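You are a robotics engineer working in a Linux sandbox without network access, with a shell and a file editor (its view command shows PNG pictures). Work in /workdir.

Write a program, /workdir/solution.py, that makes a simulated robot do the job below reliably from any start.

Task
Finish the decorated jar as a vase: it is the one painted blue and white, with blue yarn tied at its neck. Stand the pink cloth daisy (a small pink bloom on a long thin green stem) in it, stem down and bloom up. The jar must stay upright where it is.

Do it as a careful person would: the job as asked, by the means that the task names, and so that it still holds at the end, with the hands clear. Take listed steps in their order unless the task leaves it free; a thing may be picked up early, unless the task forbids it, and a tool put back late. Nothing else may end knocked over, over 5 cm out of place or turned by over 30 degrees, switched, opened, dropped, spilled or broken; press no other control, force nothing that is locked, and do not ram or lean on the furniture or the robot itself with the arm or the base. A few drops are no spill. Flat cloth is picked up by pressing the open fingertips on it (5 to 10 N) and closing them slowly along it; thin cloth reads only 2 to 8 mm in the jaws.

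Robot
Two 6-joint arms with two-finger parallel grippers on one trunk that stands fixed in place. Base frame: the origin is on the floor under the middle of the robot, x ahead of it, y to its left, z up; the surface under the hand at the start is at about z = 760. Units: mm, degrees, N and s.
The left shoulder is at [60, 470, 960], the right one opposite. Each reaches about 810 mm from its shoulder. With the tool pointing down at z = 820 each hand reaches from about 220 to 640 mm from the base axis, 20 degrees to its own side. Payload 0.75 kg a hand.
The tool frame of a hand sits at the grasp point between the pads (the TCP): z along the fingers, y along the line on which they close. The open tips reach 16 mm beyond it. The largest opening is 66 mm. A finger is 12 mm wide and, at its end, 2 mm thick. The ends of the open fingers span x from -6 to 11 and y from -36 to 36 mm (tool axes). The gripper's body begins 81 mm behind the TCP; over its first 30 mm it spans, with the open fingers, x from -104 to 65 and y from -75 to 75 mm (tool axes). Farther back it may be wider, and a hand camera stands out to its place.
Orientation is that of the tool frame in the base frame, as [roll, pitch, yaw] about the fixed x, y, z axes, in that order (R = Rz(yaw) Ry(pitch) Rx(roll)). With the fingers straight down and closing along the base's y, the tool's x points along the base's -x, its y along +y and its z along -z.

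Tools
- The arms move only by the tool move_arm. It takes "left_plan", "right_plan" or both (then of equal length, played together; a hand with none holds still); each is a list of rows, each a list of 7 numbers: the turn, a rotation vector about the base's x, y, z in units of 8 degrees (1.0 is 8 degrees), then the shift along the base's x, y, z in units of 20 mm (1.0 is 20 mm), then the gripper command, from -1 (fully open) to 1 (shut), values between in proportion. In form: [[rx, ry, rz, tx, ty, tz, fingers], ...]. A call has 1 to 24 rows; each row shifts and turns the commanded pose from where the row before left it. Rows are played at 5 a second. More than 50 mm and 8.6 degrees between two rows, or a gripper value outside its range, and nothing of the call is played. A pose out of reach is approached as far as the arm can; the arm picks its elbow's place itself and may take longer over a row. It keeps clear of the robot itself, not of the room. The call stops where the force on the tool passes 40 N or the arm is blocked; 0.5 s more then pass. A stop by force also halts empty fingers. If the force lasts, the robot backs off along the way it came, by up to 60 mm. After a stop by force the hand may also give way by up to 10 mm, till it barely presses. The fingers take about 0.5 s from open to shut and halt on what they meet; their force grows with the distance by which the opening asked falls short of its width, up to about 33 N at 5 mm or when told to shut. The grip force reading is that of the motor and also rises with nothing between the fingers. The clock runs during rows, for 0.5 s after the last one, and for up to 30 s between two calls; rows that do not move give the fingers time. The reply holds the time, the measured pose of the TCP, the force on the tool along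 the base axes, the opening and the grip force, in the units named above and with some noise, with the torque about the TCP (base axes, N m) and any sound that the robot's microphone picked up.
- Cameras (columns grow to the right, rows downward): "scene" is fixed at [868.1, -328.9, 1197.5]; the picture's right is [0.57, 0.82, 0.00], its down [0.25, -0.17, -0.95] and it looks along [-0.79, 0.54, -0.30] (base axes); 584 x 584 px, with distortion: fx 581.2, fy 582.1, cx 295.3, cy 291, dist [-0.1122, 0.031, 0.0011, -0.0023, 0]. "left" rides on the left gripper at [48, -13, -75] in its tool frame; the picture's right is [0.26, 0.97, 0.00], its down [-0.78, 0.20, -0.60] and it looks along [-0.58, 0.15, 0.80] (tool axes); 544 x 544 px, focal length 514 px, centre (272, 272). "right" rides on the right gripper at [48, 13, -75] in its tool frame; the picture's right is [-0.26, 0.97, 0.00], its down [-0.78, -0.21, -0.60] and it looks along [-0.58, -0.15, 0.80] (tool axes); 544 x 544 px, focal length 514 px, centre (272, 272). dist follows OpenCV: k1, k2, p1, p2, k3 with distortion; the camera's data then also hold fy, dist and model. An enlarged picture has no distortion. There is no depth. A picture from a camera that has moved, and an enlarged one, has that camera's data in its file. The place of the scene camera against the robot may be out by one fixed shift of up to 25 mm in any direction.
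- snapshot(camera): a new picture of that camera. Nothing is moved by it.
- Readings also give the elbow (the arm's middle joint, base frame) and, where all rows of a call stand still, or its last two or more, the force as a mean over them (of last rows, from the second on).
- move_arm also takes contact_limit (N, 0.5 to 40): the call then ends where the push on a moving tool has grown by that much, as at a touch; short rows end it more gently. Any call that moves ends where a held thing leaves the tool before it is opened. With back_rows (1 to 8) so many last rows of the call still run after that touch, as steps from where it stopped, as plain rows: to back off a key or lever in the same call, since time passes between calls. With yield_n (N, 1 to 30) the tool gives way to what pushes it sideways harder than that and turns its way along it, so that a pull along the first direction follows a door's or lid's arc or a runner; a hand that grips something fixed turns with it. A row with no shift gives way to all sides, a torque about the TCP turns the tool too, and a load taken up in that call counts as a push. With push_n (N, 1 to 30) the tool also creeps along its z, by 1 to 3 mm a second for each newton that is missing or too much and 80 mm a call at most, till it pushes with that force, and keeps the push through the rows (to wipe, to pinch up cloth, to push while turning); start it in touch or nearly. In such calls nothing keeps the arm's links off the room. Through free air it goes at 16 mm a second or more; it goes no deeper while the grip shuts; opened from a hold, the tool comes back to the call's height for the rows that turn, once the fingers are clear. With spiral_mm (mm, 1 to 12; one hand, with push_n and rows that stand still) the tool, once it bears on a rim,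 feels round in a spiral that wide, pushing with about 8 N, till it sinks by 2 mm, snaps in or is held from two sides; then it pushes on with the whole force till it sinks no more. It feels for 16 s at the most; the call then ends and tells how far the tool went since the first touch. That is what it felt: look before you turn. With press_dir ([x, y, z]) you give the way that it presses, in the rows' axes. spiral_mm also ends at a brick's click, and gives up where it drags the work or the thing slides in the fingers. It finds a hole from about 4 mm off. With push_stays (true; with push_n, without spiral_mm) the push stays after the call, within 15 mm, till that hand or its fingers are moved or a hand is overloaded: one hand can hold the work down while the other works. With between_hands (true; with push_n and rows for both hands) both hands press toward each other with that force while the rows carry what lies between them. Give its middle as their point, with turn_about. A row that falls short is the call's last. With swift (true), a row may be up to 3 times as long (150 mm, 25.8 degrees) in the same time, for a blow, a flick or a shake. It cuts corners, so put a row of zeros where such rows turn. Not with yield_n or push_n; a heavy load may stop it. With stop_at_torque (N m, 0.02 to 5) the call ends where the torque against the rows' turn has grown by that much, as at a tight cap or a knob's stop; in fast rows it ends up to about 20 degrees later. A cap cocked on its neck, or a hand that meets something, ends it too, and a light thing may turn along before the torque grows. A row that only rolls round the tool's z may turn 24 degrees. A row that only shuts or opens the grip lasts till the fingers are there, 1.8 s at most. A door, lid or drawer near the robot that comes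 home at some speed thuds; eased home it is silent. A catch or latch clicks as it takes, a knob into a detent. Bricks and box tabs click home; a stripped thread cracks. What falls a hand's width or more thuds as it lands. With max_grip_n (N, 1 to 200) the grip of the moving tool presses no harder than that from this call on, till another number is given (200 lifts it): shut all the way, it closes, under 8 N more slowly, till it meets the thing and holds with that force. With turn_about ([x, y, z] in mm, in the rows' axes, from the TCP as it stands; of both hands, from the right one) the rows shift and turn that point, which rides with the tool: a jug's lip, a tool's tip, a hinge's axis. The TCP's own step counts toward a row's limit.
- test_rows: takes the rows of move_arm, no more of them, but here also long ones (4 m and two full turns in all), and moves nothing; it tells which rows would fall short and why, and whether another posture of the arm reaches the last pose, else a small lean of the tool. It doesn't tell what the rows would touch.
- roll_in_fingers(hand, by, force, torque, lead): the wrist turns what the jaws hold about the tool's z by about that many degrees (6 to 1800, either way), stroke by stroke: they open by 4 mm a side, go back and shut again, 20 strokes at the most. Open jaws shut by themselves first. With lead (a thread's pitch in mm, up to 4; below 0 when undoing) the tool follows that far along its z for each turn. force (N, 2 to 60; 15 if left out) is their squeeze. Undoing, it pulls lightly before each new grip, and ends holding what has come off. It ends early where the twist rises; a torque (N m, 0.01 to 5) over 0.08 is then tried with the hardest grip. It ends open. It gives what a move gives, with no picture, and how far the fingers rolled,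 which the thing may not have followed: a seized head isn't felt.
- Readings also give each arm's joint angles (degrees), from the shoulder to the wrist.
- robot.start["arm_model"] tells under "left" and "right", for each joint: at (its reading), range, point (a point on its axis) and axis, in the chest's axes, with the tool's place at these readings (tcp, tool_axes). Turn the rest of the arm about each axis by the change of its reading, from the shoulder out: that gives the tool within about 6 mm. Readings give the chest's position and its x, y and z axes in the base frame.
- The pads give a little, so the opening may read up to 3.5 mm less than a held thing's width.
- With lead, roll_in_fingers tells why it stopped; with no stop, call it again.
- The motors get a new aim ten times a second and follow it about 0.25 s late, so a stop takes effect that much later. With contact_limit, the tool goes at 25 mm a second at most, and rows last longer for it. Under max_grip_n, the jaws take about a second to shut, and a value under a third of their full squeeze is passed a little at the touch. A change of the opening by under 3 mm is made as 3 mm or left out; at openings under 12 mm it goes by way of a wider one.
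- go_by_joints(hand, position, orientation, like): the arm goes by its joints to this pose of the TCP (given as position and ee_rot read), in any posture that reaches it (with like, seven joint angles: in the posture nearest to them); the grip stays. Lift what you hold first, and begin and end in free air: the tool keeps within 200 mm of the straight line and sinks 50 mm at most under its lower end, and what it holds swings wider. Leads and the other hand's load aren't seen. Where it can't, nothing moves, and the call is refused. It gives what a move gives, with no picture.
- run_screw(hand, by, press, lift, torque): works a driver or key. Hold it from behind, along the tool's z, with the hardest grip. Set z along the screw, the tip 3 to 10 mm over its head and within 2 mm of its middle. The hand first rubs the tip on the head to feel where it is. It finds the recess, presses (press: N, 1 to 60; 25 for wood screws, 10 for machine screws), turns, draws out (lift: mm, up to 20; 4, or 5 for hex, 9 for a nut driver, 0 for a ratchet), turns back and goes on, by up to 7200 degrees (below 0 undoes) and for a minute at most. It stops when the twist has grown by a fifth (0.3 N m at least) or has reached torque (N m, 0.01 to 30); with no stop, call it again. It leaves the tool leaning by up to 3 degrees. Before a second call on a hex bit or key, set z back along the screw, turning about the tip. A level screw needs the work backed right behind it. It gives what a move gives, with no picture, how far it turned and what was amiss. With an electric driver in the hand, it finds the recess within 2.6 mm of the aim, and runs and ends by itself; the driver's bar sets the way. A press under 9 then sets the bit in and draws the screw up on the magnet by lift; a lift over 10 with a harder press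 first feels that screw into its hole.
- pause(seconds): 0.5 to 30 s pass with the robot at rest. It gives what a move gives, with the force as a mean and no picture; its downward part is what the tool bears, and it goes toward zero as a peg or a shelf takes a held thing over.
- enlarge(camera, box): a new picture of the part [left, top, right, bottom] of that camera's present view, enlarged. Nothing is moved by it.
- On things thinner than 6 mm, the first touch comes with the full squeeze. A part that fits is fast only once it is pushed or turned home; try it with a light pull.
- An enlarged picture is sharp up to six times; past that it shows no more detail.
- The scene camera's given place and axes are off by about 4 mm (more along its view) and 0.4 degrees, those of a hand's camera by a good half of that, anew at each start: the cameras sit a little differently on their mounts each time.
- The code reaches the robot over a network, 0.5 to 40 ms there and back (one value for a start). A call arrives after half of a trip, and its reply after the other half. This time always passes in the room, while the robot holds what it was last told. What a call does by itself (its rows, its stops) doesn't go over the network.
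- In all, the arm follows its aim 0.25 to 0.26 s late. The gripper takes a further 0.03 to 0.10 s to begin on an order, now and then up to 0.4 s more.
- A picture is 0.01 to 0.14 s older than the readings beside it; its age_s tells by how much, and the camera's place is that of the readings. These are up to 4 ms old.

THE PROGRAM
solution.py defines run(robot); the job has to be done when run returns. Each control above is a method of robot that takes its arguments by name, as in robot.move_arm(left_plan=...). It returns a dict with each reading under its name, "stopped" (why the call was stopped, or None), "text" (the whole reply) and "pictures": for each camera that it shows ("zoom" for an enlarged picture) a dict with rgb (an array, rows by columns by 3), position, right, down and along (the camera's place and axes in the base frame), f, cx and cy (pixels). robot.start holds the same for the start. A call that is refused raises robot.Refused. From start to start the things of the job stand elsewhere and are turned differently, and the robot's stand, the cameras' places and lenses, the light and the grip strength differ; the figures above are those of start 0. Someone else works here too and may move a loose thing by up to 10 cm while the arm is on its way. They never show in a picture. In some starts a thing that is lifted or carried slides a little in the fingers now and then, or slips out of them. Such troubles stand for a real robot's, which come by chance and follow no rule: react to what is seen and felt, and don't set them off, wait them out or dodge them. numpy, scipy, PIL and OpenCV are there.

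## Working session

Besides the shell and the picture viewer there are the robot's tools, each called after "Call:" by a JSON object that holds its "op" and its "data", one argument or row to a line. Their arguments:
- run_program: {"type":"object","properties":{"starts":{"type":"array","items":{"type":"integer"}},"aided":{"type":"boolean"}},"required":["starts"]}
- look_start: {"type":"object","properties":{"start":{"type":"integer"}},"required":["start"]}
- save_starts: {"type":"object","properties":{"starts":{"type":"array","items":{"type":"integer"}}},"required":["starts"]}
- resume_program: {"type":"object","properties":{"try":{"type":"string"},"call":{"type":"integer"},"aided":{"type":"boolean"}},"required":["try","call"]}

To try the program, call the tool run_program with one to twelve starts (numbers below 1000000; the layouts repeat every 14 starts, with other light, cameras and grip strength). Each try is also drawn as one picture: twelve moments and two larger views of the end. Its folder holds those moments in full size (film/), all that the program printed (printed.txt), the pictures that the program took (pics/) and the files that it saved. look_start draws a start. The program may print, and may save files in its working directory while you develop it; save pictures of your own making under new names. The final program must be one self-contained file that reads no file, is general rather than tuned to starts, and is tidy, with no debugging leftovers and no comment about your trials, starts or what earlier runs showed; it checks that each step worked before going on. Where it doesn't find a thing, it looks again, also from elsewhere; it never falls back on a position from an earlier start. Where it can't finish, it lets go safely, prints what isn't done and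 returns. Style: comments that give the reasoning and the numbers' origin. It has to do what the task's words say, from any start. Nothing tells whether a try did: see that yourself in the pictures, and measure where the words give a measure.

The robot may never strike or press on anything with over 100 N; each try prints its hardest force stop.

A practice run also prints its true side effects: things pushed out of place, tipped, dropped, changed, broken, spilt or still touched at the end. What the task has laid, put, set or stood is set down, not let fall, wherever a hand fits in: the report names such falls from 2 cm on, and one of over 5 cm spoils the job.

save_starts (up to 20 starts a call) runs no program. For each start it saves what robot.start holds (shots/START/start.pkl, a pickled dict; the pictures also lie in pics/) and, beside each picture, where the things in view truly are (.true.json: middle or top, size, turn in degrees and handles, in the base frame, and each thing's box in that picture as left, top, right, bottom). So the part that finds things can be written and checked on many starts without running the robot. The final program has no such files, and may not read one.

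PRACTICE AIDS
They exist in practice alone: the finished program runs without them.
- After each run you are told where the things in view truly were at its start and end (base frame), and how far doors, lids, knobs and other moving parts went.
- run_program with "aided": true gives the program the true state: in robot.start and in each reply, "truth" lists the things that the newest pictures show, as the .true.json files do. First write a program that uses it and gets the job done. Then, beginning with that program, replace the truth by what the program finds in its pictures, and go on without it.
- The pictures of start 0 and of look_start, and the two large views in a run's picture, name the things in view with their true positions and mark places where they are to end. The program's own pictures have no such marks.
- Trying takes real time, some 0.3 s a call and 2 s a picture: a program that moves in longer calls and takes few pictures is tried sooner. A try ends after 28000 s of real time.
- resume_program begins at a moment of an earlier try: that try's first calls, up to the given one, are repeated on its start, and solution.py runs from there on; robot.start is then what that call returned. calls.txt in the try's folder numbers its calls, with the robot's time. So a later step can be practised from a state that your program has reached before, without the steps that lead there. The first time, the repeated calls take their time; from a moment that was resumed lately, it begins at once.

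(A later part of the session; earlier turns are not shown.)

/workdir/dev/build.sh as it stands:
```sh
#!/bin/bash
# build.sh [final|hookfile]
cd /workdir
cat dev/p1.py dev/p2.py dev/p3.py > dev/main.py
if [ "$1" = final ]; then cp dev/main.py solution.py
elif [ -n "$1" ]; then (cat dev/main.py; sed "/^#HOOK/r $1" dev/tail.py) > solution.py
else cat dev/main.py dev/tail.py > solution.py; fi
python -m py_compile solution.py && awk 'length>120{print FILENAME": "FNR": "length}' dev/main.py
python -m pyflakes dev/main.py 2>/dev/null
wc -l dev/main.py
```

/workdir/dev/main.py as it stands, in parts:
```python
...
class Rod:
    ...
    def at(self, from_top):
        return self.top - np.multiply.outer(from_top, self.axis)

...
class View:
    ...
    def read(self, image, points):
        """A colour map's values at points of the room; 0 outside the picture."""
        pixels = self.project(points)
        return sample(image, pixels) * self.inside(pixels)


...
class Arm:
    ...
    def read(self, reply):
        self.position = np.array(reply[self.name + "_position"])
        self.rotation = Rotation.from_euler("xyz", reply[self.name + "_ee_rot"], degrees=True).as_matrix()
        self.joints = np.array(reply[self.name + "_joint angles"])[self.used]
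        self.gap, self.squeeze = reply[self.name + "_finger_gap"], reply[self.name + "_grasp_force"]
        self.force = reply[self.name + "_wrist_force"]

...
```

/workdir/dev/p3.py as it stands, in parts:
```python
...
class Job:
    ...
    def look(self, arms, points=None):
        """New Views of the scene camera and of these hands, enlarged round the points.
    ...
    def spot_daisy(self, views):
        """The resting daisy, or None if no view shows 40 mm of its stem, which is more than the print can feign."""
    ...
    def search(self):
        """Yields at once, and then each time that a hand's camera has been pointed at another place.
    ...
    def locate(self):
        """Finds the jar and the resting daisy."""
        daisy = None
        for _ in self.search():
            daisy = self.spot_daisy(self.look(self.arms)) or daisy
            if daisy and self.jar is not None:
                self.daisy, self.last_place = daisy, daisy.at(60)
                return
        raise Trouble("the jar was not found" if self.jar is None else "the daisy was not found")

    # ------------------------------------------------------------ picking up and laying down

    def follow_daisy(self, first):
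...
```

Call:
{"op": "run_program", "data": {
  "starts": [324,325,326,327,328,329,330,331,332,333,334,335]
}}

```text
start 324: the program ran to its end; ended at 94 s after 115 calls; force stops 0; side effects: none; picture: runs/026_start324/film.png
truly, at the start (base frame, mm): cloth daisy middle [216.0, -702.0, 781.0], turned -162.0 degrees; leaf-patterned jar middle [34.0, -927.0, 827.0], turned 44.0 degrees
truly, at the end (base frame, mm): cloth daisy middle [33.0, -930.0, 869.0], turned -156.0 degrees; leaf-patterned jar middle [34.0, -927.0, 827.0], turned 44.0 degrees; length of yarn middle [26.0, -1088.0, 767.0]; banding wheel head middle [420.0, -1030.0, 814.0], turned to -0.0 degrees (shut 0.0, open 360.0); banding wheel middle [420.0, -1030.0, 781.0], turned 180.0 degrees; blue paint pot lid middle [345.0, -1205.0, 818.0], turned -170.0 degrees
truly, parts that move: banding wheel head turns from 0 (shut) to 360 (open) degrees: -0 at the start, -0 to -0 on the way, -0 at the end
Trouble: the daisy is no longer where it was seen
Trouble: the daisy is no longer where it was seen
The daisy stands in the jar.
cpu 12

start 325: the program ran to its end; ended at 73 s after 87 calls; force stops 0; side effects: none; picture: runs/026_start325/film.png
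truly, at the start (base frame, mm): cloth daisy middle [390.0, 196.0, 780.0], turned -137.0 degrees; leaf-patterned jar middle [545.0, 79.0, 827.0], turned 99.0 degrees; length of yarn middle [465.0, 102.0, 767.0]
truly, at the end (base frame, mm): cloth daisy middle [544.0, 77.0, 869.0], turned -79.0 degrees; leaf-patterned jar middle [545.0, 79.0, 827.0], turned 99.0 degrees; length of yarn middle [465.0, 102.0, 767.0]; banding wheel head middle [630.0, 520.0, 814.0], turned to -0.0 degrees (shut 0.0, open 360.0)
truly, parts that move: white tea light button slides from 0 (shut) to 2 (open) mm: -0 at the start, -0 to -0 on the way, -0 at the end; banding wheel head turns from 0 (shut) to 360 (open) degrees: -0 at the start, -0 to -0 on the way, -0 at the end
The daisy stands in the jar.
cpu 9

start 326: the program ran to its end; ended at 74 s after 92 calls; force stops 0; side effects: none; picture: runs/026_start326/film.png
truly, at the start (base frame, mm): cloth daisy middle [406.0, 242.0, 781.0], turned -35.0 degrees; leaf-patterned jar middle [411.0, -44.0, 827.0], turned 176.0 degrees; length of yarn middle [536.0, 58.0, 767.0]
truly, at the end (base frame, mm): cloth daisy middle [407.0, -46.0, 869.0], turned -97.0 degrees; leaf-patterned jar middle [411.0, -44.0, 827.0], turned 176.0 degrees; length of yarn middle [536.0, 58.0, 767.0]
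truly, parts that move: banding wheel head turns from 0 (shut) to 360 (open) degrees: -0 at the start, -0 to -0 on the way, -0 at the end
The daisy stands in the jar.
cpu 9

start 327: the program ran to its end; ended at 73 s after 81 calls; force stops 0; side effects: none; picture: runs/026_start327/film.png
truly, at the start (base frame, mm): cloth daisy middle [377.0, 164.0, 781.0], turned -150.0 degrees; leaf-patterned jar middle [488.0, -59.0, 827.0], turned -97.0 degrees; length of yarn middle [396.0, 74.0, 752.0]
truly, at the end (base frame, mm): cloth daisy middle [485.0, -60.0, 868.0], turned -62.0 degrees; leaf-patterned jar middle [488.0, -59.0, 827.0], turned -97.0 degrees; length of yarn middle [396.0, 74.0, 752.0]; banding wheel head middle [630.0, 320.0, 814.0], turned to -0.0 degrees (shut 0.0, open 360.0); banding wheel middle [630.0, 320.0, 781.0], turned -90.0 degrees
truly, parts that move: banding wheel head turns from 0 (shut) to 360 (open) degrees: -0 at the start, -0 to -0 on the way, -0 at the end
The daisy stands in the jar.
cpu 6

start 328: the program ran to its end; ended at 73 s after 85 calls; force stops 0; side effects: none; picture: runs/026_start328/film.png
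truly, at the start (base frame, mm): cloth daisy middle [498.0, 105.0, 781.0], turned 75.0 degrees; leaf-patterned jar middle [458.0, -85.0, 827.0], turned 63.0 degrees
truly, at the end (base frame, mm): cloth daisy middle [456.0, -90.0, 869.0], turned -22.0 degrees; leaf-patterned jar middle [458.0, -85.0, 827.0], turned 63.0 degrees; length of yarn middle [487.0, -241.0, 708.0]
truly, parts that move: banding wheel head turns from 0 (shut) to 360 (open) degrees: -0 at the start, -0 to -0 on the way, -0 at the end
The daisy stands in the jar.
cpu 6

start 329: the program ran to its end; ended at 71 s after 84 calls; force stops 0; side effects: none; picture: runs/026_start329/film.png
truly, at the start (base frame, mm): cloth daisy middle [419.0, 75.0, 781.0], turned 98.0 degrees; leaf-patterned jar middle [443.0, -114.0, 827.0], turned 1.0 degrees; length of yarn middle [327.0, -226.0, 767.0]; banding wheel head middle [630.0, 220.0, 814.0], turned to -0.0 degrees (shut 0.0, open 360.0); square glass jar middle [565.0, 395.0, 822.0], turned -90.0 degrees
truly, at the end (base frame, mm): cloth daisy middle [440.0, -118.0, 868.0], turned -27.0 degrees; leaf-patterned jar middle [443.0, -114.0, 827.0], turned 1.0 degrees; length of yarn middle [327.0, -226.0, 767.0]
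truly, parts that move: banding wheel head turns from 0 (shut) to 360 (open) degrees: -0 at the start, -0 to -0 on the way, -0 at the end
The daisy stands in the jar.
cpu 7

start 330: the program ran to its end; ended at 66 s after 82 calls; force stops 0; side effects: none; picture: runs/026_start330/film.png
truly, at the start (base frame, mm): cloth daisy middle [459.0, 78.0, 781.0], turned 7.0 degrees; leaf-patterned jar middle [489.0, -51.0, 827.0], turned 152.0 degrees
truly, at the end (base frame, mm): cloth daisy middle [491.0, -51.0, 869.0], turned -43.0 degrees; leaf-patterned jar middle [489.0, -51.0, 827.0], turned 152.0 degrees; length of yarn middle [618.0, -169.0, 768.0]
truly, parts that move: banding wheel head turns from 0 (shut) to 360 (open) degrees: -0 at the start, -0 to -0 on the way, -0 at the end
The daisy stands in the jar.
cpu 6

start 331: the program ran to its end; ended at 66 s after 86 calls; force stops 0; side effects: none; picture: runs/026_start331/film.png
truly, at the start (base frame, mm): cloth daisy middle [333.0, 88.0, 781.0], turned -72.0 degrees; leaf-patterned jar middle [460.0, -29.0, 827.0], turned -79.0 degrees; length of yarn middle [319.0, 62.0, 761.0]
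truly, at the end (base frame, mm): cloth daisy middle [456.0, -30.0, 869.0], turned -72.0 degrees; leaf-patterned jar middle [460.0, -29.0, 827.0], turned -79.0 degrees; length of yarn middle [319.0, 62.0, 761.0]; banding wheel head middle [630.0, 320.0, 814.0], turned to -0.0 degrees (shut 0.0, open 360.0); banding wheel middle [630.0, 320.0, 781.0], turned -90.0 degrees
truly, parts that move: banding wheel head turns from 0 (shut) to 360 (open) degrees: -0 at the start, -0 to -0 on the way, -0 at the end
The daisy stands in the jar.
cpu 7

start 332: the program ran to its end; ended at 67 s after 82 calls; force stops 0; side effects: none; picture: runs/026_start332/film.png
truly, at the start (base frame, mm): cloth daisy middle [370.0, 248.0, 781.0], turned -93.0 degrees; leaf-patterned jar middle [473.0, -84.0, 827.0], turned -82.0 degrees; length of yarn middle [358.0, 28.0, 710.0]
truly, at the end (base frame, mm): cloth daisy middle [474.0, -84.0, 869.0], turned -93.0 degrees; leaf-patterned jar middle [473.0, -84.0, 827.0], turned -82.0 degrees; length of yarn middle [358.0, 28.0, 710.0]
truly, parts that move: banding wheel head turns from 0 (shut) to 360 (open) degrees: -0 at the start, -0 to -0 on the way, -0 at the end
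The daisy stands in the jar.
cpu 7

start 333: the program ran to its end; ended at 73 s after 90 calls; force stops 0; side effects: none; picture: runs/026_start333/film.png
truly, at the start (base frame, mm): cloth daisy middle [443.0, 162.0, 781.0], turned -106.0 degrees; leaf-patterned jar middle [503.0, -88.0, 827.0], turned -121.0 degrees; length of yarn middle [468.0, 69.0, 762.0]
truly, at the end (base frame, mm): cloth daisy middle [506.0, -87.0, 869.0], turned -34.0 degrees; leaf-patterned jar middle [503.0, -88.0, 827.0], turned -121.0 degrees; length of yarn middle [468.0, 69.0, 762.0]
truly, parts that move: banding wheel head turns from 0 (shut) to 360 (open) degrees: -0 at the start, -0 to -0 on the way, -0 at the end
The daisy stands in the jar.
cpu 6

start 334: the program ran to its end; ended at 67 s after 75 calls; force stops 0; side effects: none; picture: runs/026_start334/film.png
truly, at the start (base frame, mm): cloth daisy middle [361.0, 141.0, 775.0], turned -168.0 degrees; leaf-patterned jar middle [468.0, -87.0, 827.0], turned -109.0 degrees; length of yarn middle [401.0, 55.0, 732.0]
truly, at the end (base frame, mm): cloth daisy middle [469.0, -86.0, 869.0], turned -80.0 degrees; leaf-patterned jar middle [468.0, -87.0, 827.0], turned -109.0 degrees; length of yarn middle [400.0, 51.0, 732.0]; banding wheel head middle [680.0, 270.0, 814.0], turned to -0.0 degrees (shut 0.0, open 360.0); banding wheel middle [680.0, 270.0, 781.0], turned -90.0 degrees
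truly, parts that move: banding wheel head turns from 0 (shut) to 360 (open) degrees: -0 at the start, -0 to -0 on the way, -0 at the end
The daisy stands in the jar.
cpu 7

start 335: the program ran to its end; ended at 80 s after 84 calls; force stops 0; side effects: none; picture: runs/026_start335/film.png
truly, at the start (base frame, mm): cloth daisy middle [427.0, -12.0, 781.0], turned 146.0 degrees; leaf-patterned jar middle [479.0, -318.0, 827.0], turned 106.0 degrees; square glass jar middle [565.0, 295.0, 822.0], turned -90.0 degrees; paint brush middle [608.0, 436.0, 765.0], turned 0.0 degrees; paint brush middle [602.0, 396.0, 765.0], turned -2.0 degrees; paint brush middle [614.0, 478.0, 765.0], turned 2.0 degrees; length of yarn middle [618.0, -401.0, 767.0]
truly, at the end (base frame, mm): cloth daisy middle [483.0, -317.0, 869.0], turned 98.0 degrees; leaf-patterned jar middle [479.0, -318.0, 827.0], turned 106.0 degrees; length of yarn middle [618.0, -401.0, 767.0]; banding wheel head middle [630.0, 120.0, 814.0], turned to -0.0 degrees (shut 0.0, open 360.0); banding wheel middle [630.0, 120.0, 781.0], turned -90.0 degrees; square glass jar middle [565.0, 295.0, 822.0], turned -90.0 degrees; pearl flower middle [555.0, -744.0, 762.0], turned -90.0 degrees; pearl flower middle [575.0, -744.0, 762.0], turned -5.0 degrees; pearl flower middle [595.0, -744.0, 762.0], turned 80.0 degrees; pearl flower middle [555.0, -762.0, 762.0], turned -73.0 degrees; spare foam leaf middle [666.0, -718.0, 761.0], turned 60.0 degrees; pearl flower middle [575.0, -762.0, 762.0], turned 12.0 degrees
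truly, parts that move: banding wheel head turns from 0 (shut) to 360 (open) degrees: -0 at the start, -0 to -0 on the way, -0 at the end
The daisy stands in the jar.
cpu 6
```

```bash
cd /workdir && sed -n 1,60p runs/026_start324/say.txt | cut -c1-230
```

```text
[4 1s] look [('s', 0, ([0., 0., 0., 0., 0., 0.])), ('l', 0, ([0., 0., 0., 0., 0., 0.])), ('r', 0, ([0., 0., 0., 0., 0., 0.]))] jar [   -7.1 -1000.2   760. ] 
[5 1s]     bloom 0.52 slid -3.8 
[5 1s]    resting scene 177 [[  72.8 -804.   779.2]  [ 276.4 -737.4  761.4]] 
[5 1s] spot [[  72.8 -804.   779.2]  [ 276.4 -737.4  761.4]] 
[5 1s] plan (25, 'right', (32, -1, 5, 0), 200) cpu 0.2 
[7 11s] aim left True [102.6  21.5  60.7 -11.9  57.2   2.5] 
[15 21s] look [('s', 62, ([ 0.3, -0.3, -0.2,  6.4,  5.6, -6.4])), ('l', 79, ([-1. , -4.2, -3.6, -3.6, -4.4,  1.6])), ('r', 51, ([ 3. ,  0. , -3. ,  2.9,  3.8,  4.9]))] jar [  21.2 -935.7  760. ] 
[15 21s]     traces ['r'] [] spread 0 
[15 21s] PRINT Trouble: the daisy is no longer where it was seen 
[19 23s] look [('s', 82, ([ 0.3, -0.3, -0.2,  7.1,  5. , -5.7])), ('l', 115, ([-0.9, -4.2, -3.6, -4. , -4.8,  2.1])), ('r', 107, ([ 3.1,  0. , -3. ,  3.3,  4.3,  4.7]))] jar [  21.9 -934.5  760. ] 
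[20 23s]     bloom 0.5 slid -4.1 
[20 23s]    resting scene 169 [[ 104.3 -740.9  779.2]  [ 309.1 -677.7  761.4]] 
[20 23s]     bloom 0.67 slid 4.9 
[20 23s]    resting right 31 [[ 100.8 -737.5  779.9]  [ 311.1 -696.4  762.1]] 
[20 23s] spot [[ 104.3 -740.9  779.2]  [ 309.1 -677.7  761.4]] 
[20 23s] plan (25, 'right', (32, -1, 5, 0), 200) cpu 0.2 
[21 26s] aim left True [102.7  21.8  59.3 -13.1  58.2   4.5] 
[28 28s] look [('s', 267, ([  0.3,  -0.1,  -0.2,   6.8,   0.1, -10.6])), ('l', 224, ([-0.9, -4.1, -3.5, -3.1, -2.6,  3.6])), ('r', 0, ([ 2.7,  0.2, -2.6,  4.1,  5.7,  4. ]))] jar [  22.3 -934.   760. ] 
[28 28s]     traces ['r'] [('r', 58, 68)] spread 0 
[28 28s]     traces ['s', 'l'] [('s', 182, 189), ('l', 76, 189)] spread 1 
[28 28s]     bloom 0.64 slid -2.2 
[28 28s]   lying moved [ 2.3  1.5 -0.2] height [16.3  0.4] 
[31 33s]     settle left [ 1.2 -0.8  1. ] calls 3 
[35 34s] look [('s', 267, ([  0.3,  -0.1,  -0.2,   7. ,  -1.5, -11. ])), ('r', 104, ([ 2.6,  0.5, -2.6,  2.2,  3.4,  3.5]))] jar None 
[35 34s]     traces ['r'] [] spread 0 
[35 34s] PRINT Trouble: the daisy is no longer where it was seen 
[40 38s] look [('s', 267, ([  0.3,  -0.1,  -0.3,   7.3,  -1.9, -10.5])), ('l', 253, ([-0.9, -4. , -3.6, -4. , -4. ,  4. ])), ('r', 214, ([ 2.7,  0.3, -2.7,  2. ,  2.8,  4.2]))] jar [  19.3 -936.8  760. ] 
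[41 38s]     bloom 0.84 slid -0.8 
[41 38s]    resting scene 187 [[ 111.8 -849.6  779.4]  [ 280.4 -717.4  761.6]] 
[41 38s] spot [[ 111.8 -849.6  779.4]  [ 280.4 -717.4  761.6]] 
[41 38s] plan (35, 'right', (32, -1, -5, 0), 200) cpu 0.2 
[42 40s] aim left True [102.8  21.9  59.  -12.9  58.5   4.5] 
[49 42s] look [('s', 315, ([  0.3,  -0.1,  -0.3,   8.5,  -2.9, -11.3])), ('l', 252, ([-0.8, -4. , -3.6, -3. , -3.9,  4.1])), ('r', 218, ([ 2.1,  0.8, -3.1, -0.5,  3.1,  2.9]))] jar [  21.2 -933.2  760. ] 
[49 42s]     traces ['r'] [('r', 54, 63)] spread 0 
[49 42s]     traces ['s', 'l'] [('s', 187, 189), ('l', 69, 189)] spread 11 
[49 42s]     bloom 0.83 slid -1.9 
[49 42s]   lying moved [-0.7 -3.8 -0.9] height [15.9  0. ] 
[53 48s]     settle left [ 1.1 -1.7  3.2] calls 4 
[57 49s] look [('s', 315, ([  0.3,  -0.1,  -0.3,   8.5,  -2.9, -11.3])), ('r', 162, ([ 2.2,  0.8, -3.2, -0.8,  3.2,  2.5]))] jar [  21.9 -931.9  760. ] 
[57 49s]     traces ['r'] [('r', 43, 53)] spread 0 
[57 49s]     traces ['s'] [('s', 189, 189)] spread 0 
[57 49s]     bloom 0.79 slid -0.7 
[57 49s]   lying moved [-0.2 -0.6 -0.3] height [15.6 -0.6] 
[59 52s]     settle left [ 1.3 -0.8  0.6] calls 2 
[63 53s] look [('s', 338, ([  0.3,  -0.1,  -0.3,   8.6,  -2.9, -11.3])), ('r', 159, ([ 2.2,  0.7, -3.2, -0.8,  3.5,  2.7]))] jar [  23.2 -933.   760. ] 
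[63 53s]     traces ['r'] [('r', 41, 44)] spread 0 
[63 53s]     traces ['s'] [('s', 189, 189)] spread 0 
[63 53s]     bloom 0.66 slid 0.0 
[63 53s]   lying moved [ 0.3  0.2 -0. ] height [15.6 -1.1] 
[64 54s]     settle left [0.3 0.8 0.1] calls 1 
[65 56s] fingers 0.4 gap 19.9 at [ 137.2 -839.8  796.5] 
[66 57s]     settle left [-0.7  0.2 -0.9] calls 1 
[67 60s] fingers 1.0 gap 0.0 at [ 136.6 -839.1  781.1] 
[72 63s] look [('s', 338, ([  0.3,  -0.1,  -0.3,   8.6,  -2.9, -11.3])), ('r', 161, ([ 2.3,  0.6, -3.1, -0.2,  4. ,  2.9]))] jar [  25.7 -932.7  760. ] 
[72 63s]     bloom 0.0 slid 0.0 
[73 63s] holds True gap 0.0 calls 1 
[76 65s] look [('s', 338, ([  0.3,  -0.1,  -0.3,   8.6,  -2.9, -11.3])), ('l', 252, ([-0.8, -4. , -3.6, -3. , -3.9,  4.1]))] jar [  20.2 -938.4  760. ] 
[78 70s] holds True gap 0.0 calls 1 
[83 71s] look [('s', 338, ([  0.3,  -0.1,  -0.3,   8.6,  -2.9, -11.3])), ('l', 252, ([-0.8, -4. , -3.6, -3. , -3.9,  4.1]))] jar [  20.3 -938.6  760. ] 
[83 71s]     traces ['s', 'l'] [('l', 156, 160), ('s', 129, 160)] spread 31 
```

```bash
cd /workdir && python - <<'E'
def sub(p,a,b):
    s=open(p).read(); assert s.count(a)==1,(p,a); open(p,'w').write(s.replace(a,b))
sub('dev/p3.py','''        daisy = None
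        for _ in self.search():
            daisy = self.spot_daisy(self.look(self.arms)) or daisy
            if daisy and self.jar is not None:
                self.daisy, self.last_place = daisy, daisy.at(60)
                return
''','''        daisy = None
        for moves, _ in enumerate(self.search()):
            daisy = self.spot_daisy(self.look(self.arms)) or daisy
            if daisy and self.jar is not None:
                self.daisy, self.last_place = daisy, daisy.at(60)
                # Along a flat line of sight the scene camera's 25 mm make 80 on the table, too much for a hand
                # beside the jar. Till the cloth has tied it to a hand, up to three more looks are worth their time.
                if self.scene.station.matches or moves > 2:
                    return
''')
E
dev/build.sh
```

```text
1451 dev/main.py
```

Call:
{"op": "run_program", "data": {
  "starts": [324,310,338,352,366,380,394,408]
}}

```text
start 324: the program ran to its end; ended at 87 s after 102 calls; force stops 0; side effects: none; picture: runs/027_start324/film.png
truly, at the start (base frame, mm): cloth daisy middle [216.0, -702.0, 781.0], turned -162.0 degrees; leaf-patterned jar middle [34.0, -927.0, 827.0], turned 44.0 degrees
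truly, at the end (base frame, mm): cloth daisy middle [30.0, -926.0, 867.0], turned -155.0 degrees; leaf-patterned jar middle [34.0, -927.0, 827.0], turned 44.0 degrees; length of yarn middle [26.0, -1088.0, 767.0]; banding wheel head middle [420.0, -1030.0, 814.0], turned to -0.0 degrees (shut 0.0, open 360.0); banding wheel middle [420.0, -1030.0, 781.0], turned 180.0 degrees; blue paint pot lid middle [345.0, -1205.0, 818.0], turned -170.0 degrees
truly, parts that move: banding wheel head turns from 0 (shut) to 360 (open) degrees: -0 at the start, -0 to -0 on the way, -0 at the end
Trouble: the daisy is no longer where it was seen
The daisy stands in the jar.
cpu 10

start 310: the program ran to its end; ended at 79 s after 82 calls; force stops 0; side effects: none; picture: runs/027_start310/film.png
truly, at the start (base frame, mm): cloth daisy middle [216.0, -702.0, 781.0], turned -162.0 degrees; leaf-patterned jar middle [34.0, -927.0, 827.0], turned 44.0 degrees
truly, at the end (base frame, mm): cloth daisy middle [20.0, -941.0, 860.0], turned -171.0 degrees; leaf-patterned jar middle [34.0, -927.0, 827.0], turned 44.0 degrees; length of yarn middle [27.0, -1088.0, 767.0]; banding wheel head middle [420.0, -1030.0, 814.0], turned to -0.0 degrees (shut 0.0, open 360.0); banding wheel middle [420.0, -1030.0, 781.0], turned -180.0 degrees; blue paint pot lid middle [345.0, -1205.0, 818.0], turned -170.0 degrees
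truly, parts that move: banding wheel head turns from 0 (shut) to 360 (open) degrees: -0 at the start, -0 to -0 on the way, -0 at the end
The daisy stands in the jar.
cpu 8

start 338: the program ran to its end; ended at 74 s after 81 calls; force stops 0; side effects: none; picture: runs/027_start338/film.png
truly, at the start (base frame, mm): cloth daisy middle [216.0, -702.0, 781.0], turned -162.0 degrees; leaf-patterned jar middle [34.0, -927.0, 827.0], turned 44.0 degrees
truly, at the end (base frame, mm): cloth daisy middle [33.0, -930.0, 868.0], turned -170.0 degrees; leaf-patterned jar middle [34.0, -927.0, 827.0], turned 44.0 degrees; length of yarn middle [26.0, -1088.0, 767.0]; banding wheel head middle [420.0, -1030.0, 814.0], turned to -0.0 degrees (shut 0.0, open 360.0); banding wheel middle [420.0, -1030.0, 781.0], turned 180.0 degrees; blue paint pot lid middle [345.0, -1205.0, 818.0], turned -170.0 degrees
truly, parts that move: banding wheel head turns from 0 (shut) to 360 (open) degrees: -0 at the start, -0 to -0 on the way, -0 at the end
The daisy stands in the jar.
cpu 6

start 352: the program ran to its end; ended at 91 s after 93 calls; force stops 0; side effects: none; picture: runs/027_start352/film.png
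truly, at the start (base frame, mm): cloth daisy middle [216.0, -702.0, 781.0], turned -162.0 degrees; leaf-patterned jar middle [34.0, -927.0, 827.0], turned 44.0 degrees
truly, at the end (base frame, mm): cloth daisy middle [33.0, -930.0, 869.0], turned -145.0 degrees; leaf-patterned jar middle [34.0, -927.0, 827.0], turned 44.0 degrees
truly, parts that move: banding wheel head turns from 0 (shut) to 360 (open) degrees: -0 at the start, -0 to -0 on the way, -0 at the end; white tea light button slides from 0 (shut) to 2 (open) mm: -0 at the start, -0 to -0 on the way, -0 at the end
The daisy stands in the jar.
cpu 8

start 366: the program ran to its end; ended at 99 s after 94 calls; force stops 0; side effects: none; picture: runs/027_start366/film.png
truly, at the start (base frame, mm): cloth daisy middle [216.0, -702.0, 781.0], turned -162.0 degrees; leaf-patterned jar middle [34.0, -927.0, 827.0], turned 44.0 degrees
truly, at the end (base frame, mm): cloth daisy middle [30.0, -924.0, 868.0], turned -154.0 degrees; leaf-patterned jar middle [34.0, -927.0, 827.0], turned 44.0 degrees
truly, parts that move: banding wheel head turns from 0 (shut) to 360 (open) degrees: -0 at the start, -0 to -0 on the way, -0 at the end
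The daisy stands in the jar.
cpu 10

start 380: the program ran to its end; ended at 73 s after 81 calls; force stops 0; side effects: none; picture: runs/027_start380/film.png
truly, at the start (base frame, mm): cloth daisy middle [216.0, -702.0, 781.0], turned -162.0 degrees; leaf-patterned jar middle [34.0, -927.0, 827.0], turned 44.0 degrees
truly, at the end (base frame, mm): cloth daisy middle [33.0, -930.0, 868.0], turned -173.0 degrees; leaf-patterned jar middle [34.0, -927.0, 827.0], turned 44.0 degrees; length of yarn middle [27.0, -1088.0, 767.0]; banding wheel head middle [420.0, -1030.0, 814.0], turned to -0.0 degrees (shut 0.0, open 360.0); banding wheel middle [420.0, -1030.0, 781.0], turned -180.0 degrees; blue paint pot lid middle [345.0, -1205.0, 818.0], turned -170.0 degrees
truly, parts that move: banding wheel head turns from 0 (shut) to 360 (open) degrees: -0 at the start, -0 to -0 on the way, -0 at the end
The daisy stands in the jar.
cpu 8

start 394: the program ran to its end; ended at 91 s after 102 calls; force stops 0; side effects: none; picture: runs/027_start394/film.png
truly, at the start (base frame, mm): cloth daisy middle [216.0, -702.0, 781.0], turned -162.0 degrees; leaf-patterned jar middle [34.0, -927.0, 827.0], turned 44.0 degrees
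truly, at the end (base frame, mm): cloth daisy middle [32.0, -927.0, 869.0], turned -163.0 degrees; leaf-patterned jar middle [34.0, -927.0, 827.0], turned 44.0 degrees; length of yarn middle [26.0, -1088.0, 767.0]; banding wheel head middle [420.0, -1030.0, 814.0], turned to -0.0 degrees (shut 0.0, open 360.0); banding wheel middle [420.0, -1030.0, 781.0], turned 180.0 degrees; blue paint pot lid middle [345.0, -1205.0, 818.0], turned -170.0 degrees
truly, parts that move: banding wheel head turns from 0 (shut) to 360 (open) degrees: -0 at the start, -0 to -0 on the way, -0 at the end
The daisy stands in the jar.
cpu 10

start 408: the program ran to its end; ended at 69 s after 77 calls; force stops 0; side effects: none; picture: runs/027_start408/film.png
truly, at the start (base frame, mm): cloth daisy middle [216.0, -702.0, 781.0], turned -162.0 degrees; leaf-patterned jar middle [34.0, -927.0, 827.0], turned 44.0 degrees
truly, at the end (base frame, mm): cloth daisy middle [33.0, -930.0, 869.0], turned -160.0 degrees; leaf-patterned jar middle [34.0, -927.0, 827.0], turned 44.0 degrees; length of yarn middle [27.0, -1088.0, 767.0]; banding wheel head middle [420.0, -1030.0, 814.0], turned to -0.0 degrees (shut 0.0, open 360.0); banding wheel middle [420.0, -1030.0, 781.0], turned -180.0 degrees; blue paint pot lid middle [345.0, -1205.0, 818.0], turned -170.0 degrees
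truly, parts that move: banding wheel head turns from 0 (shut) to 360 (open) degrees: -0 at the start, -0 to -0 on the way, -0 at the end
The daisy stands in the jar.
cpu 7
```

```bash
cd /workdir && dev/build.sh final && wc -l solution.py && python3 -m pyflakes solution.py; cmp solution.py dev/main.py; grep -n "open(\|pickle\|imwrite\|np.load\|truth" solution.py; awk 'length>120' solution.py | wc -l
```

```text
1451 dev/main.py
1451 solution.py
0
python3.13: No module named pyflakes
```

```bash
cd /workdir && sed -n 1,420p solution.py
```

```text
"""Stands the pink cloth daisy in the blue and white jar.

The arms are soft and their readings are some degrees off, so nothing is placed by readings alone:

1. The print of the table cloth ties all pictures together and gives the true pose of each camera and hand.
2. The jar is found by its two colours, the daisy as a pink spot with a straight green stem running from it.
3. One hand pinches the stem just under the bloom and turns level, so that the stem hangs plumb.
4. The scene camera and the other hand's camera guide the stem through the mouth and down to the jar's floor.
5. The hand opens and draws back, and the cameras check that the daisy stands.

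A step that fails raises Trouble; the hand backs out and the job goes on from what is then seen.
Units are mm and degrees, places are in the base frame, and a pose is (position, rotation matrix).
"""
import itertools
from collections import Counter, namedtuple

import cv2
import numpy as np
from scipy.optimize import least_squares
from scipy.spatial.transform import Rotation

UP = np.array([0.0, 0.0, 1.0])
TABLE_Z = 760.0  # Given with the task.

# Measured sizes of the two things. The jar is 81 mm square with round corners; its radius is taken over the corners.
JAR_HEIGHT, JAR_RADIUS, JAR_FLOOR, MOUTH_RADIUS = 135.0, 44.0, 8.0, 28.0
DAISY_LENGTH, BLOOM_RADIUS, STEM_RADIUS = 215.0, 21.0, 1.7
LYING_Z = TABLE_Z + 19.5  # A lying daisy rests on its petals and its tip: this is the middle of its bloom.
STANDING_Z = TABLE_Z + 205  # The same for a daisy that leans in the jar by the 20 to 25 degrees that the mouth allows.

# Gripper commands. Ajar (43 mm) leaves the bloom in sight; narrow (20 mm) keeps yarn beside the stem out of the pinch.
OPEN, AJAR, NARROW, SHUT = -1.0, -0.3, 0.4, 1.0
SQUEEZE = 15  # N: plenty for a few grams, and half of what the fingers can do.
# Tool axes, from the gripper's description. The stem is pinched in the middle of the fingers' width and 9 mm from
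# their ends, so that the ends pass over any yarn that lies under a daisy propped up by its bloom.
PINCH = np.array([2.5, 0.0, 7.0])
FINGERTIPS = np.array([[x, y, 16.0] for x in (-6, 11) for y in (-11, 11)])
# Balls (x, y, z, radius) that cover the wrist, the gripper's body, its camera and the open fingers, in tool axes.
HAND_BALLS = np.array([
    [0, 0, -200, 42], [0, 0, -150, 42], [0, 0, -100, 30], [0, 52, -98, 28], [0, -52, -98, 28],
    [-78, 0, -104, 33], [-42, 0, -118, 26], [48, 0, -85, 20],
    [0, 42, -58, 26], [0, -42, -58, 26], [0, 34, -24, 16], [0, -34, -24, 16]], float)
# The robot's own stand, measured: the box of the plank that carries the arms, and the pole behind it.
PLANK = np.array([[-290.0, -630.0, 770.0], [165.0, 630.0, 840.0]])
POLE = np.array([-250.0, 0.0])

HOVER = 80.0  # Height over the grasp where the arm's swings begin and end; joint friction eats up to 20 mm of it.
LEAN = 8.0  # The daisy is let go leaning away from the hand, so that it tips away from the fingers.
RETREAT = 110.0  # Takes the fingers past the bloom whichever way it leans: 70 mm of lean, its radius and a margin.


class Trouble(Exception):
    """A step did not work."""


# ---------------------------------------------------------------- geometry

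def unit(v):
    return v / np.linalg.norm(v, axis=-1, keepdims=True)


def flat(v):
    """The horizontal direction of v."""
    return unit(v * np.array([1.0, 1.0, 0.0]))


def turn(axis, degrees):
    """Rotation matrix (or a stack of them) about a unit axis."""
    return Rotation.from_rotvec(np.multiply.outer(np.radians(degrees), axis)).as_matrix()


def level(degrees):
    """Horizontal unit vector(s) with this heading."""
    a = np.radians(degrees)
    return np.stack([np.cos(a), np.sin(a), np.zeros_like(a)], -1)


def angle_about(axis, a, b):
    """Signed angle that turns a towards b about the axis."""
    return np.degrees(np.arctan2(axis @ np.cross(a, b), a @ b - (a @ axis) * (b @ axis)))


def angle_between(a, b):
    return np.degrees(np.arctan2(np.linalg.norm(np.cross(a, b)), a @ b))


def acute(a, b):
    """The angle between two lines, 0 to 90 degrees."""
    return 90 - abs(90 - angle_between(a, b))


def align(a, b):
    """Smallest rotation that takes the unit vector a to b."""
    return turn(unit(np.cross(a, b) + 1e-12), angle_between(a, b))


def distance(a, b):
    return np.linalg.norm(a - b, axis=-1)


def ramp(value, low, high):
    """0 below low, 1 above high, and linear between them."""
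    return np.clip((value - low) / (high - low), 0, 1)


def square_grid(steps):
    """All horizontal offsets with x and y taken from the steps."""
    return np.stack(np.meshgrid(steps, steps, 0.0), -1).reshape(-1, 3)


class Rod:
    """The daisy's axis: the middle of the bloom's top, and the unit vector from the stem's tip towards it."""

    def __init__(self, top, axis):
        self.top, self.axis = np.asarray(top, float), unit(np.asarray(axis, float))

    @classmethod
    def resting(cls, top, heading):
        """With the tip on the table."""
        top = np.r_[top[:2], max(top[2], TABLE_Z + STEM_RADIUS)]
        rise = min((top[2] - TABLE_Z - STEM_RADIUS) / DAISY_LENGTH, 0.85)
        return cls(top, np.sqrt(1 - rise ** 2) * level(heading) + rise * UP)

    @property
    def tip(self):
        return self.at(DAISY_LENGTH)

    def at(self, from_top):
        return self.top - np.multiply.outer(from_top, self.axis)

    def at_height(self, z):
        return self.top + self.axis * (z - self.top[2]) / self.axis[2]

    def ends(self):
        return self.at([0, DAISY_LENGTH])

    def turned(self, from_top, axis):
        """Swung about one of its points into this direction."""
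        return Rod(self.at(from_top) + from_top * axis, axis)

    def placed(self, position, rotation):
        """From the axes of a tool at this pose to the base frame."""
        return Rod(position + rotation @ self.top, rotation @ self.axis)

    def held_by(self, position, rotation):
        """From the base frame to the axes of a tool at this pose."""
        return Rod((self.top - position) @ rotation, self.axis @ rotation)


# ---------------------------------------------------------------- cameras

def camera_pose(picture):
    axes = np.column_stack([picture["right"], picture["down"], picture["along"]])
    return np.array(picture["position"], float), Rotation.from_matrix(axes).as_matrix()


def sample(image, pixels):
    """Interpolated values of an image at an array of pixel places."""
    grid = pixels.reshape(-1, pixels.shape[-2], 2).astype(np.float32)
    values = cv2.remap(image, grid, None, cv2.INTER_LINEAR, borderMode=cv2.BORDER_REPLICATE)
    return values.reshape(pixels.shape[:-1] + image.shape[2:])


class Station:
    """One placing of a camera, with the error of its given pose: a turn (degrees) about a pivot, and a shift (mm)."""

    def __init__(self, name, pivot, error=np.zeros(6)):
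        self.name, self.pivot, self.error = name, np.array(pivot, float), error
        self.matches = 0  # How many spots of the cloth tie it to other stations.

    def correct(self, position, rotation, error=None):
        """The true pose of something that is read at this one."""
        error = self.error if error is None else error
        fix = cv2.Rodrigues(np.radians(error[:3]))[0]
        return self.pivot + fix @ (position - self.pivot) + error[3:], fix @ rotation

    def reading_for(self, position, rotation):
        """What the tool has to read to be truly at this pose; on a short way its error travels with it."""
        return position - self.error[3:], cv2.Rodrigues(np.radians(self.error[:3]))[0].T @ rotation


class View:
    """A picture with its camera model and its colour maps (0 to 1)."""

    def __init__(self, picture, station):
        self.station, self.given = station, camera_pose(picture)
        self.focal = np.array([picture["f"], picture.get("fy", picture["f"])])
        self.centre = np.array([picture["cx"], picture["cy"]]) - 0.5
        self.dist = np.array(picture.get("dist", np.zeros(5)), float)
        self.size = np.array(picture["rgb"].shape[1::-1])
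        # Differences of logarithms are colour ratios, which stay the same in light and shade. The ramps lie between
        # each thing's colour and the cloth's, with about 0.1 to spare for a camera's colour cast.
        self.log = np.log(picture["rgb"].astype(np.float32) + 8)
        red, green, blue = cv2.GaussianBlur(self.log, (0, 0), 0.8).transpose(2, 0, 1)
        self.pink = ramp(red - green, 0.15, 0.35) * ramp(blue - green + 0.15 * (red - green), -0.05, 0.08)
        self.blue = ramp(green - red, 0.3, 0.5) * ramp(blue - green, -0.12, 0.02)
        self.white = ramp(blue - green, -0.12, -0.02) * (1 - self.blue) * ramp(green - np.median(green), -0.9, -0.5)
        self.cloth = cv2.blur(ramp(2 * green - red - blue, 0.05, 0.25) * ramp(green - blue, 0.0, 0.1), (9, 9))
        # Green against red tells the stem from the cloth best; the other two channels vary more within the print.
        self.tint = np.dstack([green - red, 0.4 * (green - blue), 0.35 * green])

    @property
    def pose(self):
        return self.station.correct(*self.given)

    @property
    def eye(self):
        return self.pose[0]

    def project(self, points):
        eye, axes = self.pose
        local = (points - eye) @ axes
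        spots = np.clip(local[..., :2] / np.maximum(local[..., 2:], 1e-3), -3, 3)
        if self.dist.any():
            k1, k2, p1, p2, k3 = self.dist
            x, y = spots[..., 0], spots[..., 1]
            r2 = np.minimum(x * x + y * y, 1)  # The lens model holds in the picture only; far outside it folds back.
            gain = 1 + r2 * (k1 + r2 * (k2 + r2 * k3))
            spots = np.stack([x * gain + 2 * p1 * x * y + p2 * (r2 + 2 * x * x),
                              y * gain + p1 * (r2 + 2 * y * y) + 2 * p2 * x * y], -1)
        return spots * self.focal + self.centre

    def rays(self, pixels):
        spots = ((pixels - self.centre) / self.focal).reshape(-1, 1, 2)
        spots = cv2.undistortPoints(spots, np.eye(3), self.dist).reshape(-1, 2)
        return unit(np.c_[spots, np.ones(len(spots))] @ self.pose[1].T)

    def down_to(self, rays, z):
        """Where the rays reach this height; those that do not sink end far away."""
        return self.eye + rays * (z - self.eye[2]) / np.minimum(rays[..., 2:], -0.02)

    def scale(self, points):
        """Pixels per millimetre at these points."""
        eye, axes = self.pose
        return self.focal[0] / np.maximum((points - eye) @ axes[:, 2], 1.0)

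    def inside(self, pixels):
        return ((pixels >= 0) & (pixels <= self.size - 1)).all(-1)

    def shows(self, points):
        return self.inside(self.project(points))

    def read(self, image, points):
        """A colour map's values at points of the room; 0 outside the picture."""
        pixels = self.project(points)
        return sample(image, pixels) * self.inside(pixels)


def tied(views):
    """The views whose pose the cloth has confirmed, or all if there is none."""
    return [view for view in views if view.station.matches] or views


class Cloth:
    """A plan of where bare cloth has been seen, in cells of 25 mm as far out as the arms reach."""

    STEPS = np.arange(-1300, 1301, 25.0)
    CELLS = (TABLE_Z * UP + square_grid(STEPS)).reshape(len(STEPS), len(STEPS), 3)

    def __init__(self):
        self.bare = np.zeros(self.CELLS.shape[:2], np.float32)

    def add(self, view):
        self.bare[view.read(view.cloth, self.CELLS) > 0.6] = 1

    def places(self):
        return self.CELLS[::2, ::2][self.bare[::2, ::2] > 0]

    def is_bare_round(self, daisy):
        """Whether there is room for a lying daisy, and for open fingers beside it."""
        beside = np.outer([-35, 0, 35], unit(np.cross(UP, daisy.axis)))
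        points = daisy.at(np.linspace(-30, DAISY_LENGTH + 10, 10))[:, None] + beside
        return sample(self.bare, (points[..., :2] - self.STEPS[0]) / 25).min() > 0.5


def table_to_camera(position, rotation):
    """Homography from table points (x, y, 1) to directions in the camera."""
    return rotation.T @ np.column_stack([[1, 0, 0], [0, 1, 0], TABLE_Z * UP - position])


class Patch:
    """The cloth's print in one picture, as features of its plan view at 1 mm a pixel.

    Plan views look alike from all sides and need no turning or scaling to be compared.
    """

    def __init__(self, view):
        self.station, self.given = view.station, view.given
        self.drawn_by = table_to_camera(*view.pose)
        self.points, self.looks = np.zeros((0, 2)), None
        grid = np.stack(np.meshgrid(*[np.linspace(0, n - 1, 16) for n in view.size]), -1).reshape(-1, 2)
        ground = view.down_to(view.rays(grid), TABLE_Z)
        # Seen at less than 15 degrees (sine 1 / 3.8) the print is too smeared to be of use.
        ground = ground[distance(ground, view.eye) < 3.8 * (view.eye[2] - TABLE_Z), :2]
        if len(ground) < 8:
            return
        middle = np.median(ground, 0)
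        low, high = np.maximum(ground.min(0), middle - 450), np.minimum(ground.max(0), middle + 450)
        x, y = np.meshgrid(np.arange(low[0], high[0] + 20), np.arange(low[1], high[1] + 20))
        pixels = view.project(np.stack([x, y, np.full_like(x, TABLE_Z)], -1))
        blur = np.clip(0.3 * view.scale(np.r_[middle, TABLE_Z]), 0.3, 3)
        grey = sample(cv2.GaussianBlur(view.log[..., :2].mean(-1), (0, 0), blur), pixels)
        # Whatever is wider than a printed leaf's lobe is lighting and is taken out.
        grey = np.clip(128 + 130 * (grey - cv2.GaussianBlur(grey, (0, 0), 12)), 0, 255).astype(np.uint8)
        cloth = view.inside(pixels) & (cv2.GaussianBlur(sample(view.cloth, pixels), (0, 0), 5) > 0.3)
        sift = cv2.SIFT_create(contrastThreshold=0.02)
        found = sift.detect(grey, cv2.erode(cloth.astype(np.uint8), np.ones((9, 9))))
        found = sorted({k.pt: k for k in found if k.size < 16}.values(), key=lambda k: -k.response)[:1200]
        if len(found) >= 12:
            unturned = [cv2.KeyPoint(*k.pt, k.size, 0, k.response, k.octave) for k in found]
            found, self.looks = sift.compute(grey, unturned)
            self.points = np.array([k.pt for k in found]) + low

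    def to_table(self, error=None):
        """Homography from the plan view as it was drawn to the table."""
        return np.linalg.solve(table_to_camera(*self.station.correct(*self.given, error)), self.drawn_by)

    def placed(self):
        return cv2.perspectiveTransform(self.points[None], self.to_table())[0]

    def match(self, other):
        """Pairs of plan points that show the same spot of the cloth in both patches, or None."""
        # The print repeats, so only partners within what 6 degrees make at arm's length are considered.
        near = (distance(self.placed()[:, None], other.placed()) < 130).astype(np.uint8)
        pairs = [m for m in cv2.BFMatcher().knnMatch(self.looks, other.looks, 2, mask=near) if len(m) == 2]
        pairs = np.array([(a.queryIdx, a.trainIdx) for a, b in pairs if a.distance < 0.8 * b.distance])
        # Any 4 pairs fit a homography; 14 do not by chance.
        if len(pairs) < 14:
            return None
        mine, theirs = self.points[pairs[:, 0]], other.points[pairs[:, 1]]
        good = np.flatnonzero(cv2.findHomography(mine, theirs, cv2.RANSAC, 1.5)[1])
        if len(set(pairs[good, 1])) < 14:
            return None
        good = good[::len(good) // 60 + 1]
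        return mine[good], theirs[good]


class Survey:
    """Finds the errors of all stations from the spots of cloth that their pictures share."""

    def __init__(self):
        self.stations, self.patches, self.links = [], [], []

    def add(self, view):
        new = Patch(view)
        if not len(new.points):
            return
        if view.station not in self.stations:
            self.stations.append(view.station)
        shared = [(view.shows(np.c_[p.placed(), np.full(len(p.points), TABLE_Z)]).sum(), p)
                  for p in self.patches if p.station is not view.station]
        links = []
        # A handful of partners fixes a pose; more only cost time.
        for _, old in sorted(shared, key=lambda s: -s[0])[:8]:
            pairs = new.match(old) if len(links) < 5 else None
            if pairs is not None:
                links.append((new, old, *pairs))
        if links and not self.adjust(self.links + links):
            return
        for _, old, points, _ in links:
            new.station.matches += len(points)
            old.station.matches += len(points)
        self.patches.append(new)
        self.links += links

    def adjust(self, links):
        """Fits the scene's station and the 8 newest of the hands. False if the links cannot all be right."""
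        hands = [s for s in self.stations if s.name != "scene"]
        free = [s for s in self.stations if s not in hands[:-8]]
        links = [k for k in links if k[0].station in free or k[1].station in free]
        patches = {p for k in links for p in k[:2]}
        # Standard deviations from the robot's description: the scene camera is true in its axes but shifted by up
        # to 25 mm, a hand is some millimetres and 2 to 6 degrees off. A feature is good to about 0.8 mm.
        spread = np.array([np.repeat([0.3, 12] if s.name == "scene" else [3, 4], 3) for s in free])

        def misfit(errors):
            error_of = dict(zip(free, errors.reshape(-1, 6)))
            maps = {p: p.to_table(error_of.get(p.station)) for p in patches}
            gaps = [cv2.perspectiveTransform(b[None], np.linalg.solve(maps[p], maps[q]))[0] - a for p, q, a, b in links]
            return np.r_[np.concatenate(gaps).ravel() / 0.8, errors / spread.ravel()]

        fit = least_squares(misfit, np.concatenate([s.error for s in free]), xtol=1e-4, ftol=1e-5, max_nfev=25)
        errors = fit.x.reshape(-1, 6)
        if np.abs(errors / spread).max() > 4.5 or np.percentile(np.abs(fit.fun), 98) > 3:
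            return False
        for station, error in zip(free, errors):
            station.error = error
        return True


# ---------------------------------------------------------------- finding things

def spots(view, image):
    """(ray, solid angle) of each patch of a colour map that is more than grain."""
    _, _, stats, centres = cv2.connectedComponentsWithStats(cv2.dilate((image > 0.5).astype(np.uint8), np.ones((3, 3))))
    return [(view.rays(centre)[0], area / view.focal.prod())
            for centre, area in zip(centres[1:], stats[1:, cv2.CC_STAT_AREA]) if area > 12]


def bloom_sized(solid_angle, far):
    """A bloom shows 1400 mm2 of its face, more with blur, and little when it is edge on and half hidden."""
    return 70 < solid_angle * far ** 2 < 2800


def blooms_at(view, z):
    """Where the pink spots of a view would be at this height, if they then have a bloom's size."""
    places = [(view.down_to(ray, z), size) for ray, size in spots(view, view.pink)]
    return [place for place, size in places if bloom_sized(size, distance(place, view.eye))]


def blooms_in_space(views):
    """Places where two cameras both see a pink spot of a bloom's size."""
    sightings = [(view, *spot) for view in views for spot in spots(view, view.pink)]
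    places = []
    for (a, ray_a, size_a), (b, ray_b, size_b) in itertools.combinations(sightings, 2):
        if 15 < angle_between(ray_a, ray_b) < 165:
            far_a, far_b = np.linalg.lstsq(np.column_stack([ray_a, -ray_b]), b.eye - a.eye, rcond=None)[0]
            on_a, on_b = a.eye + far_a * ray_a, b.eye + far_b * ray_b
            # The middles of two views of one bloom differ by up to half its radius.
            if min(far_a, far_b) > 0 and distance(on_a, on_b) < 12:
```

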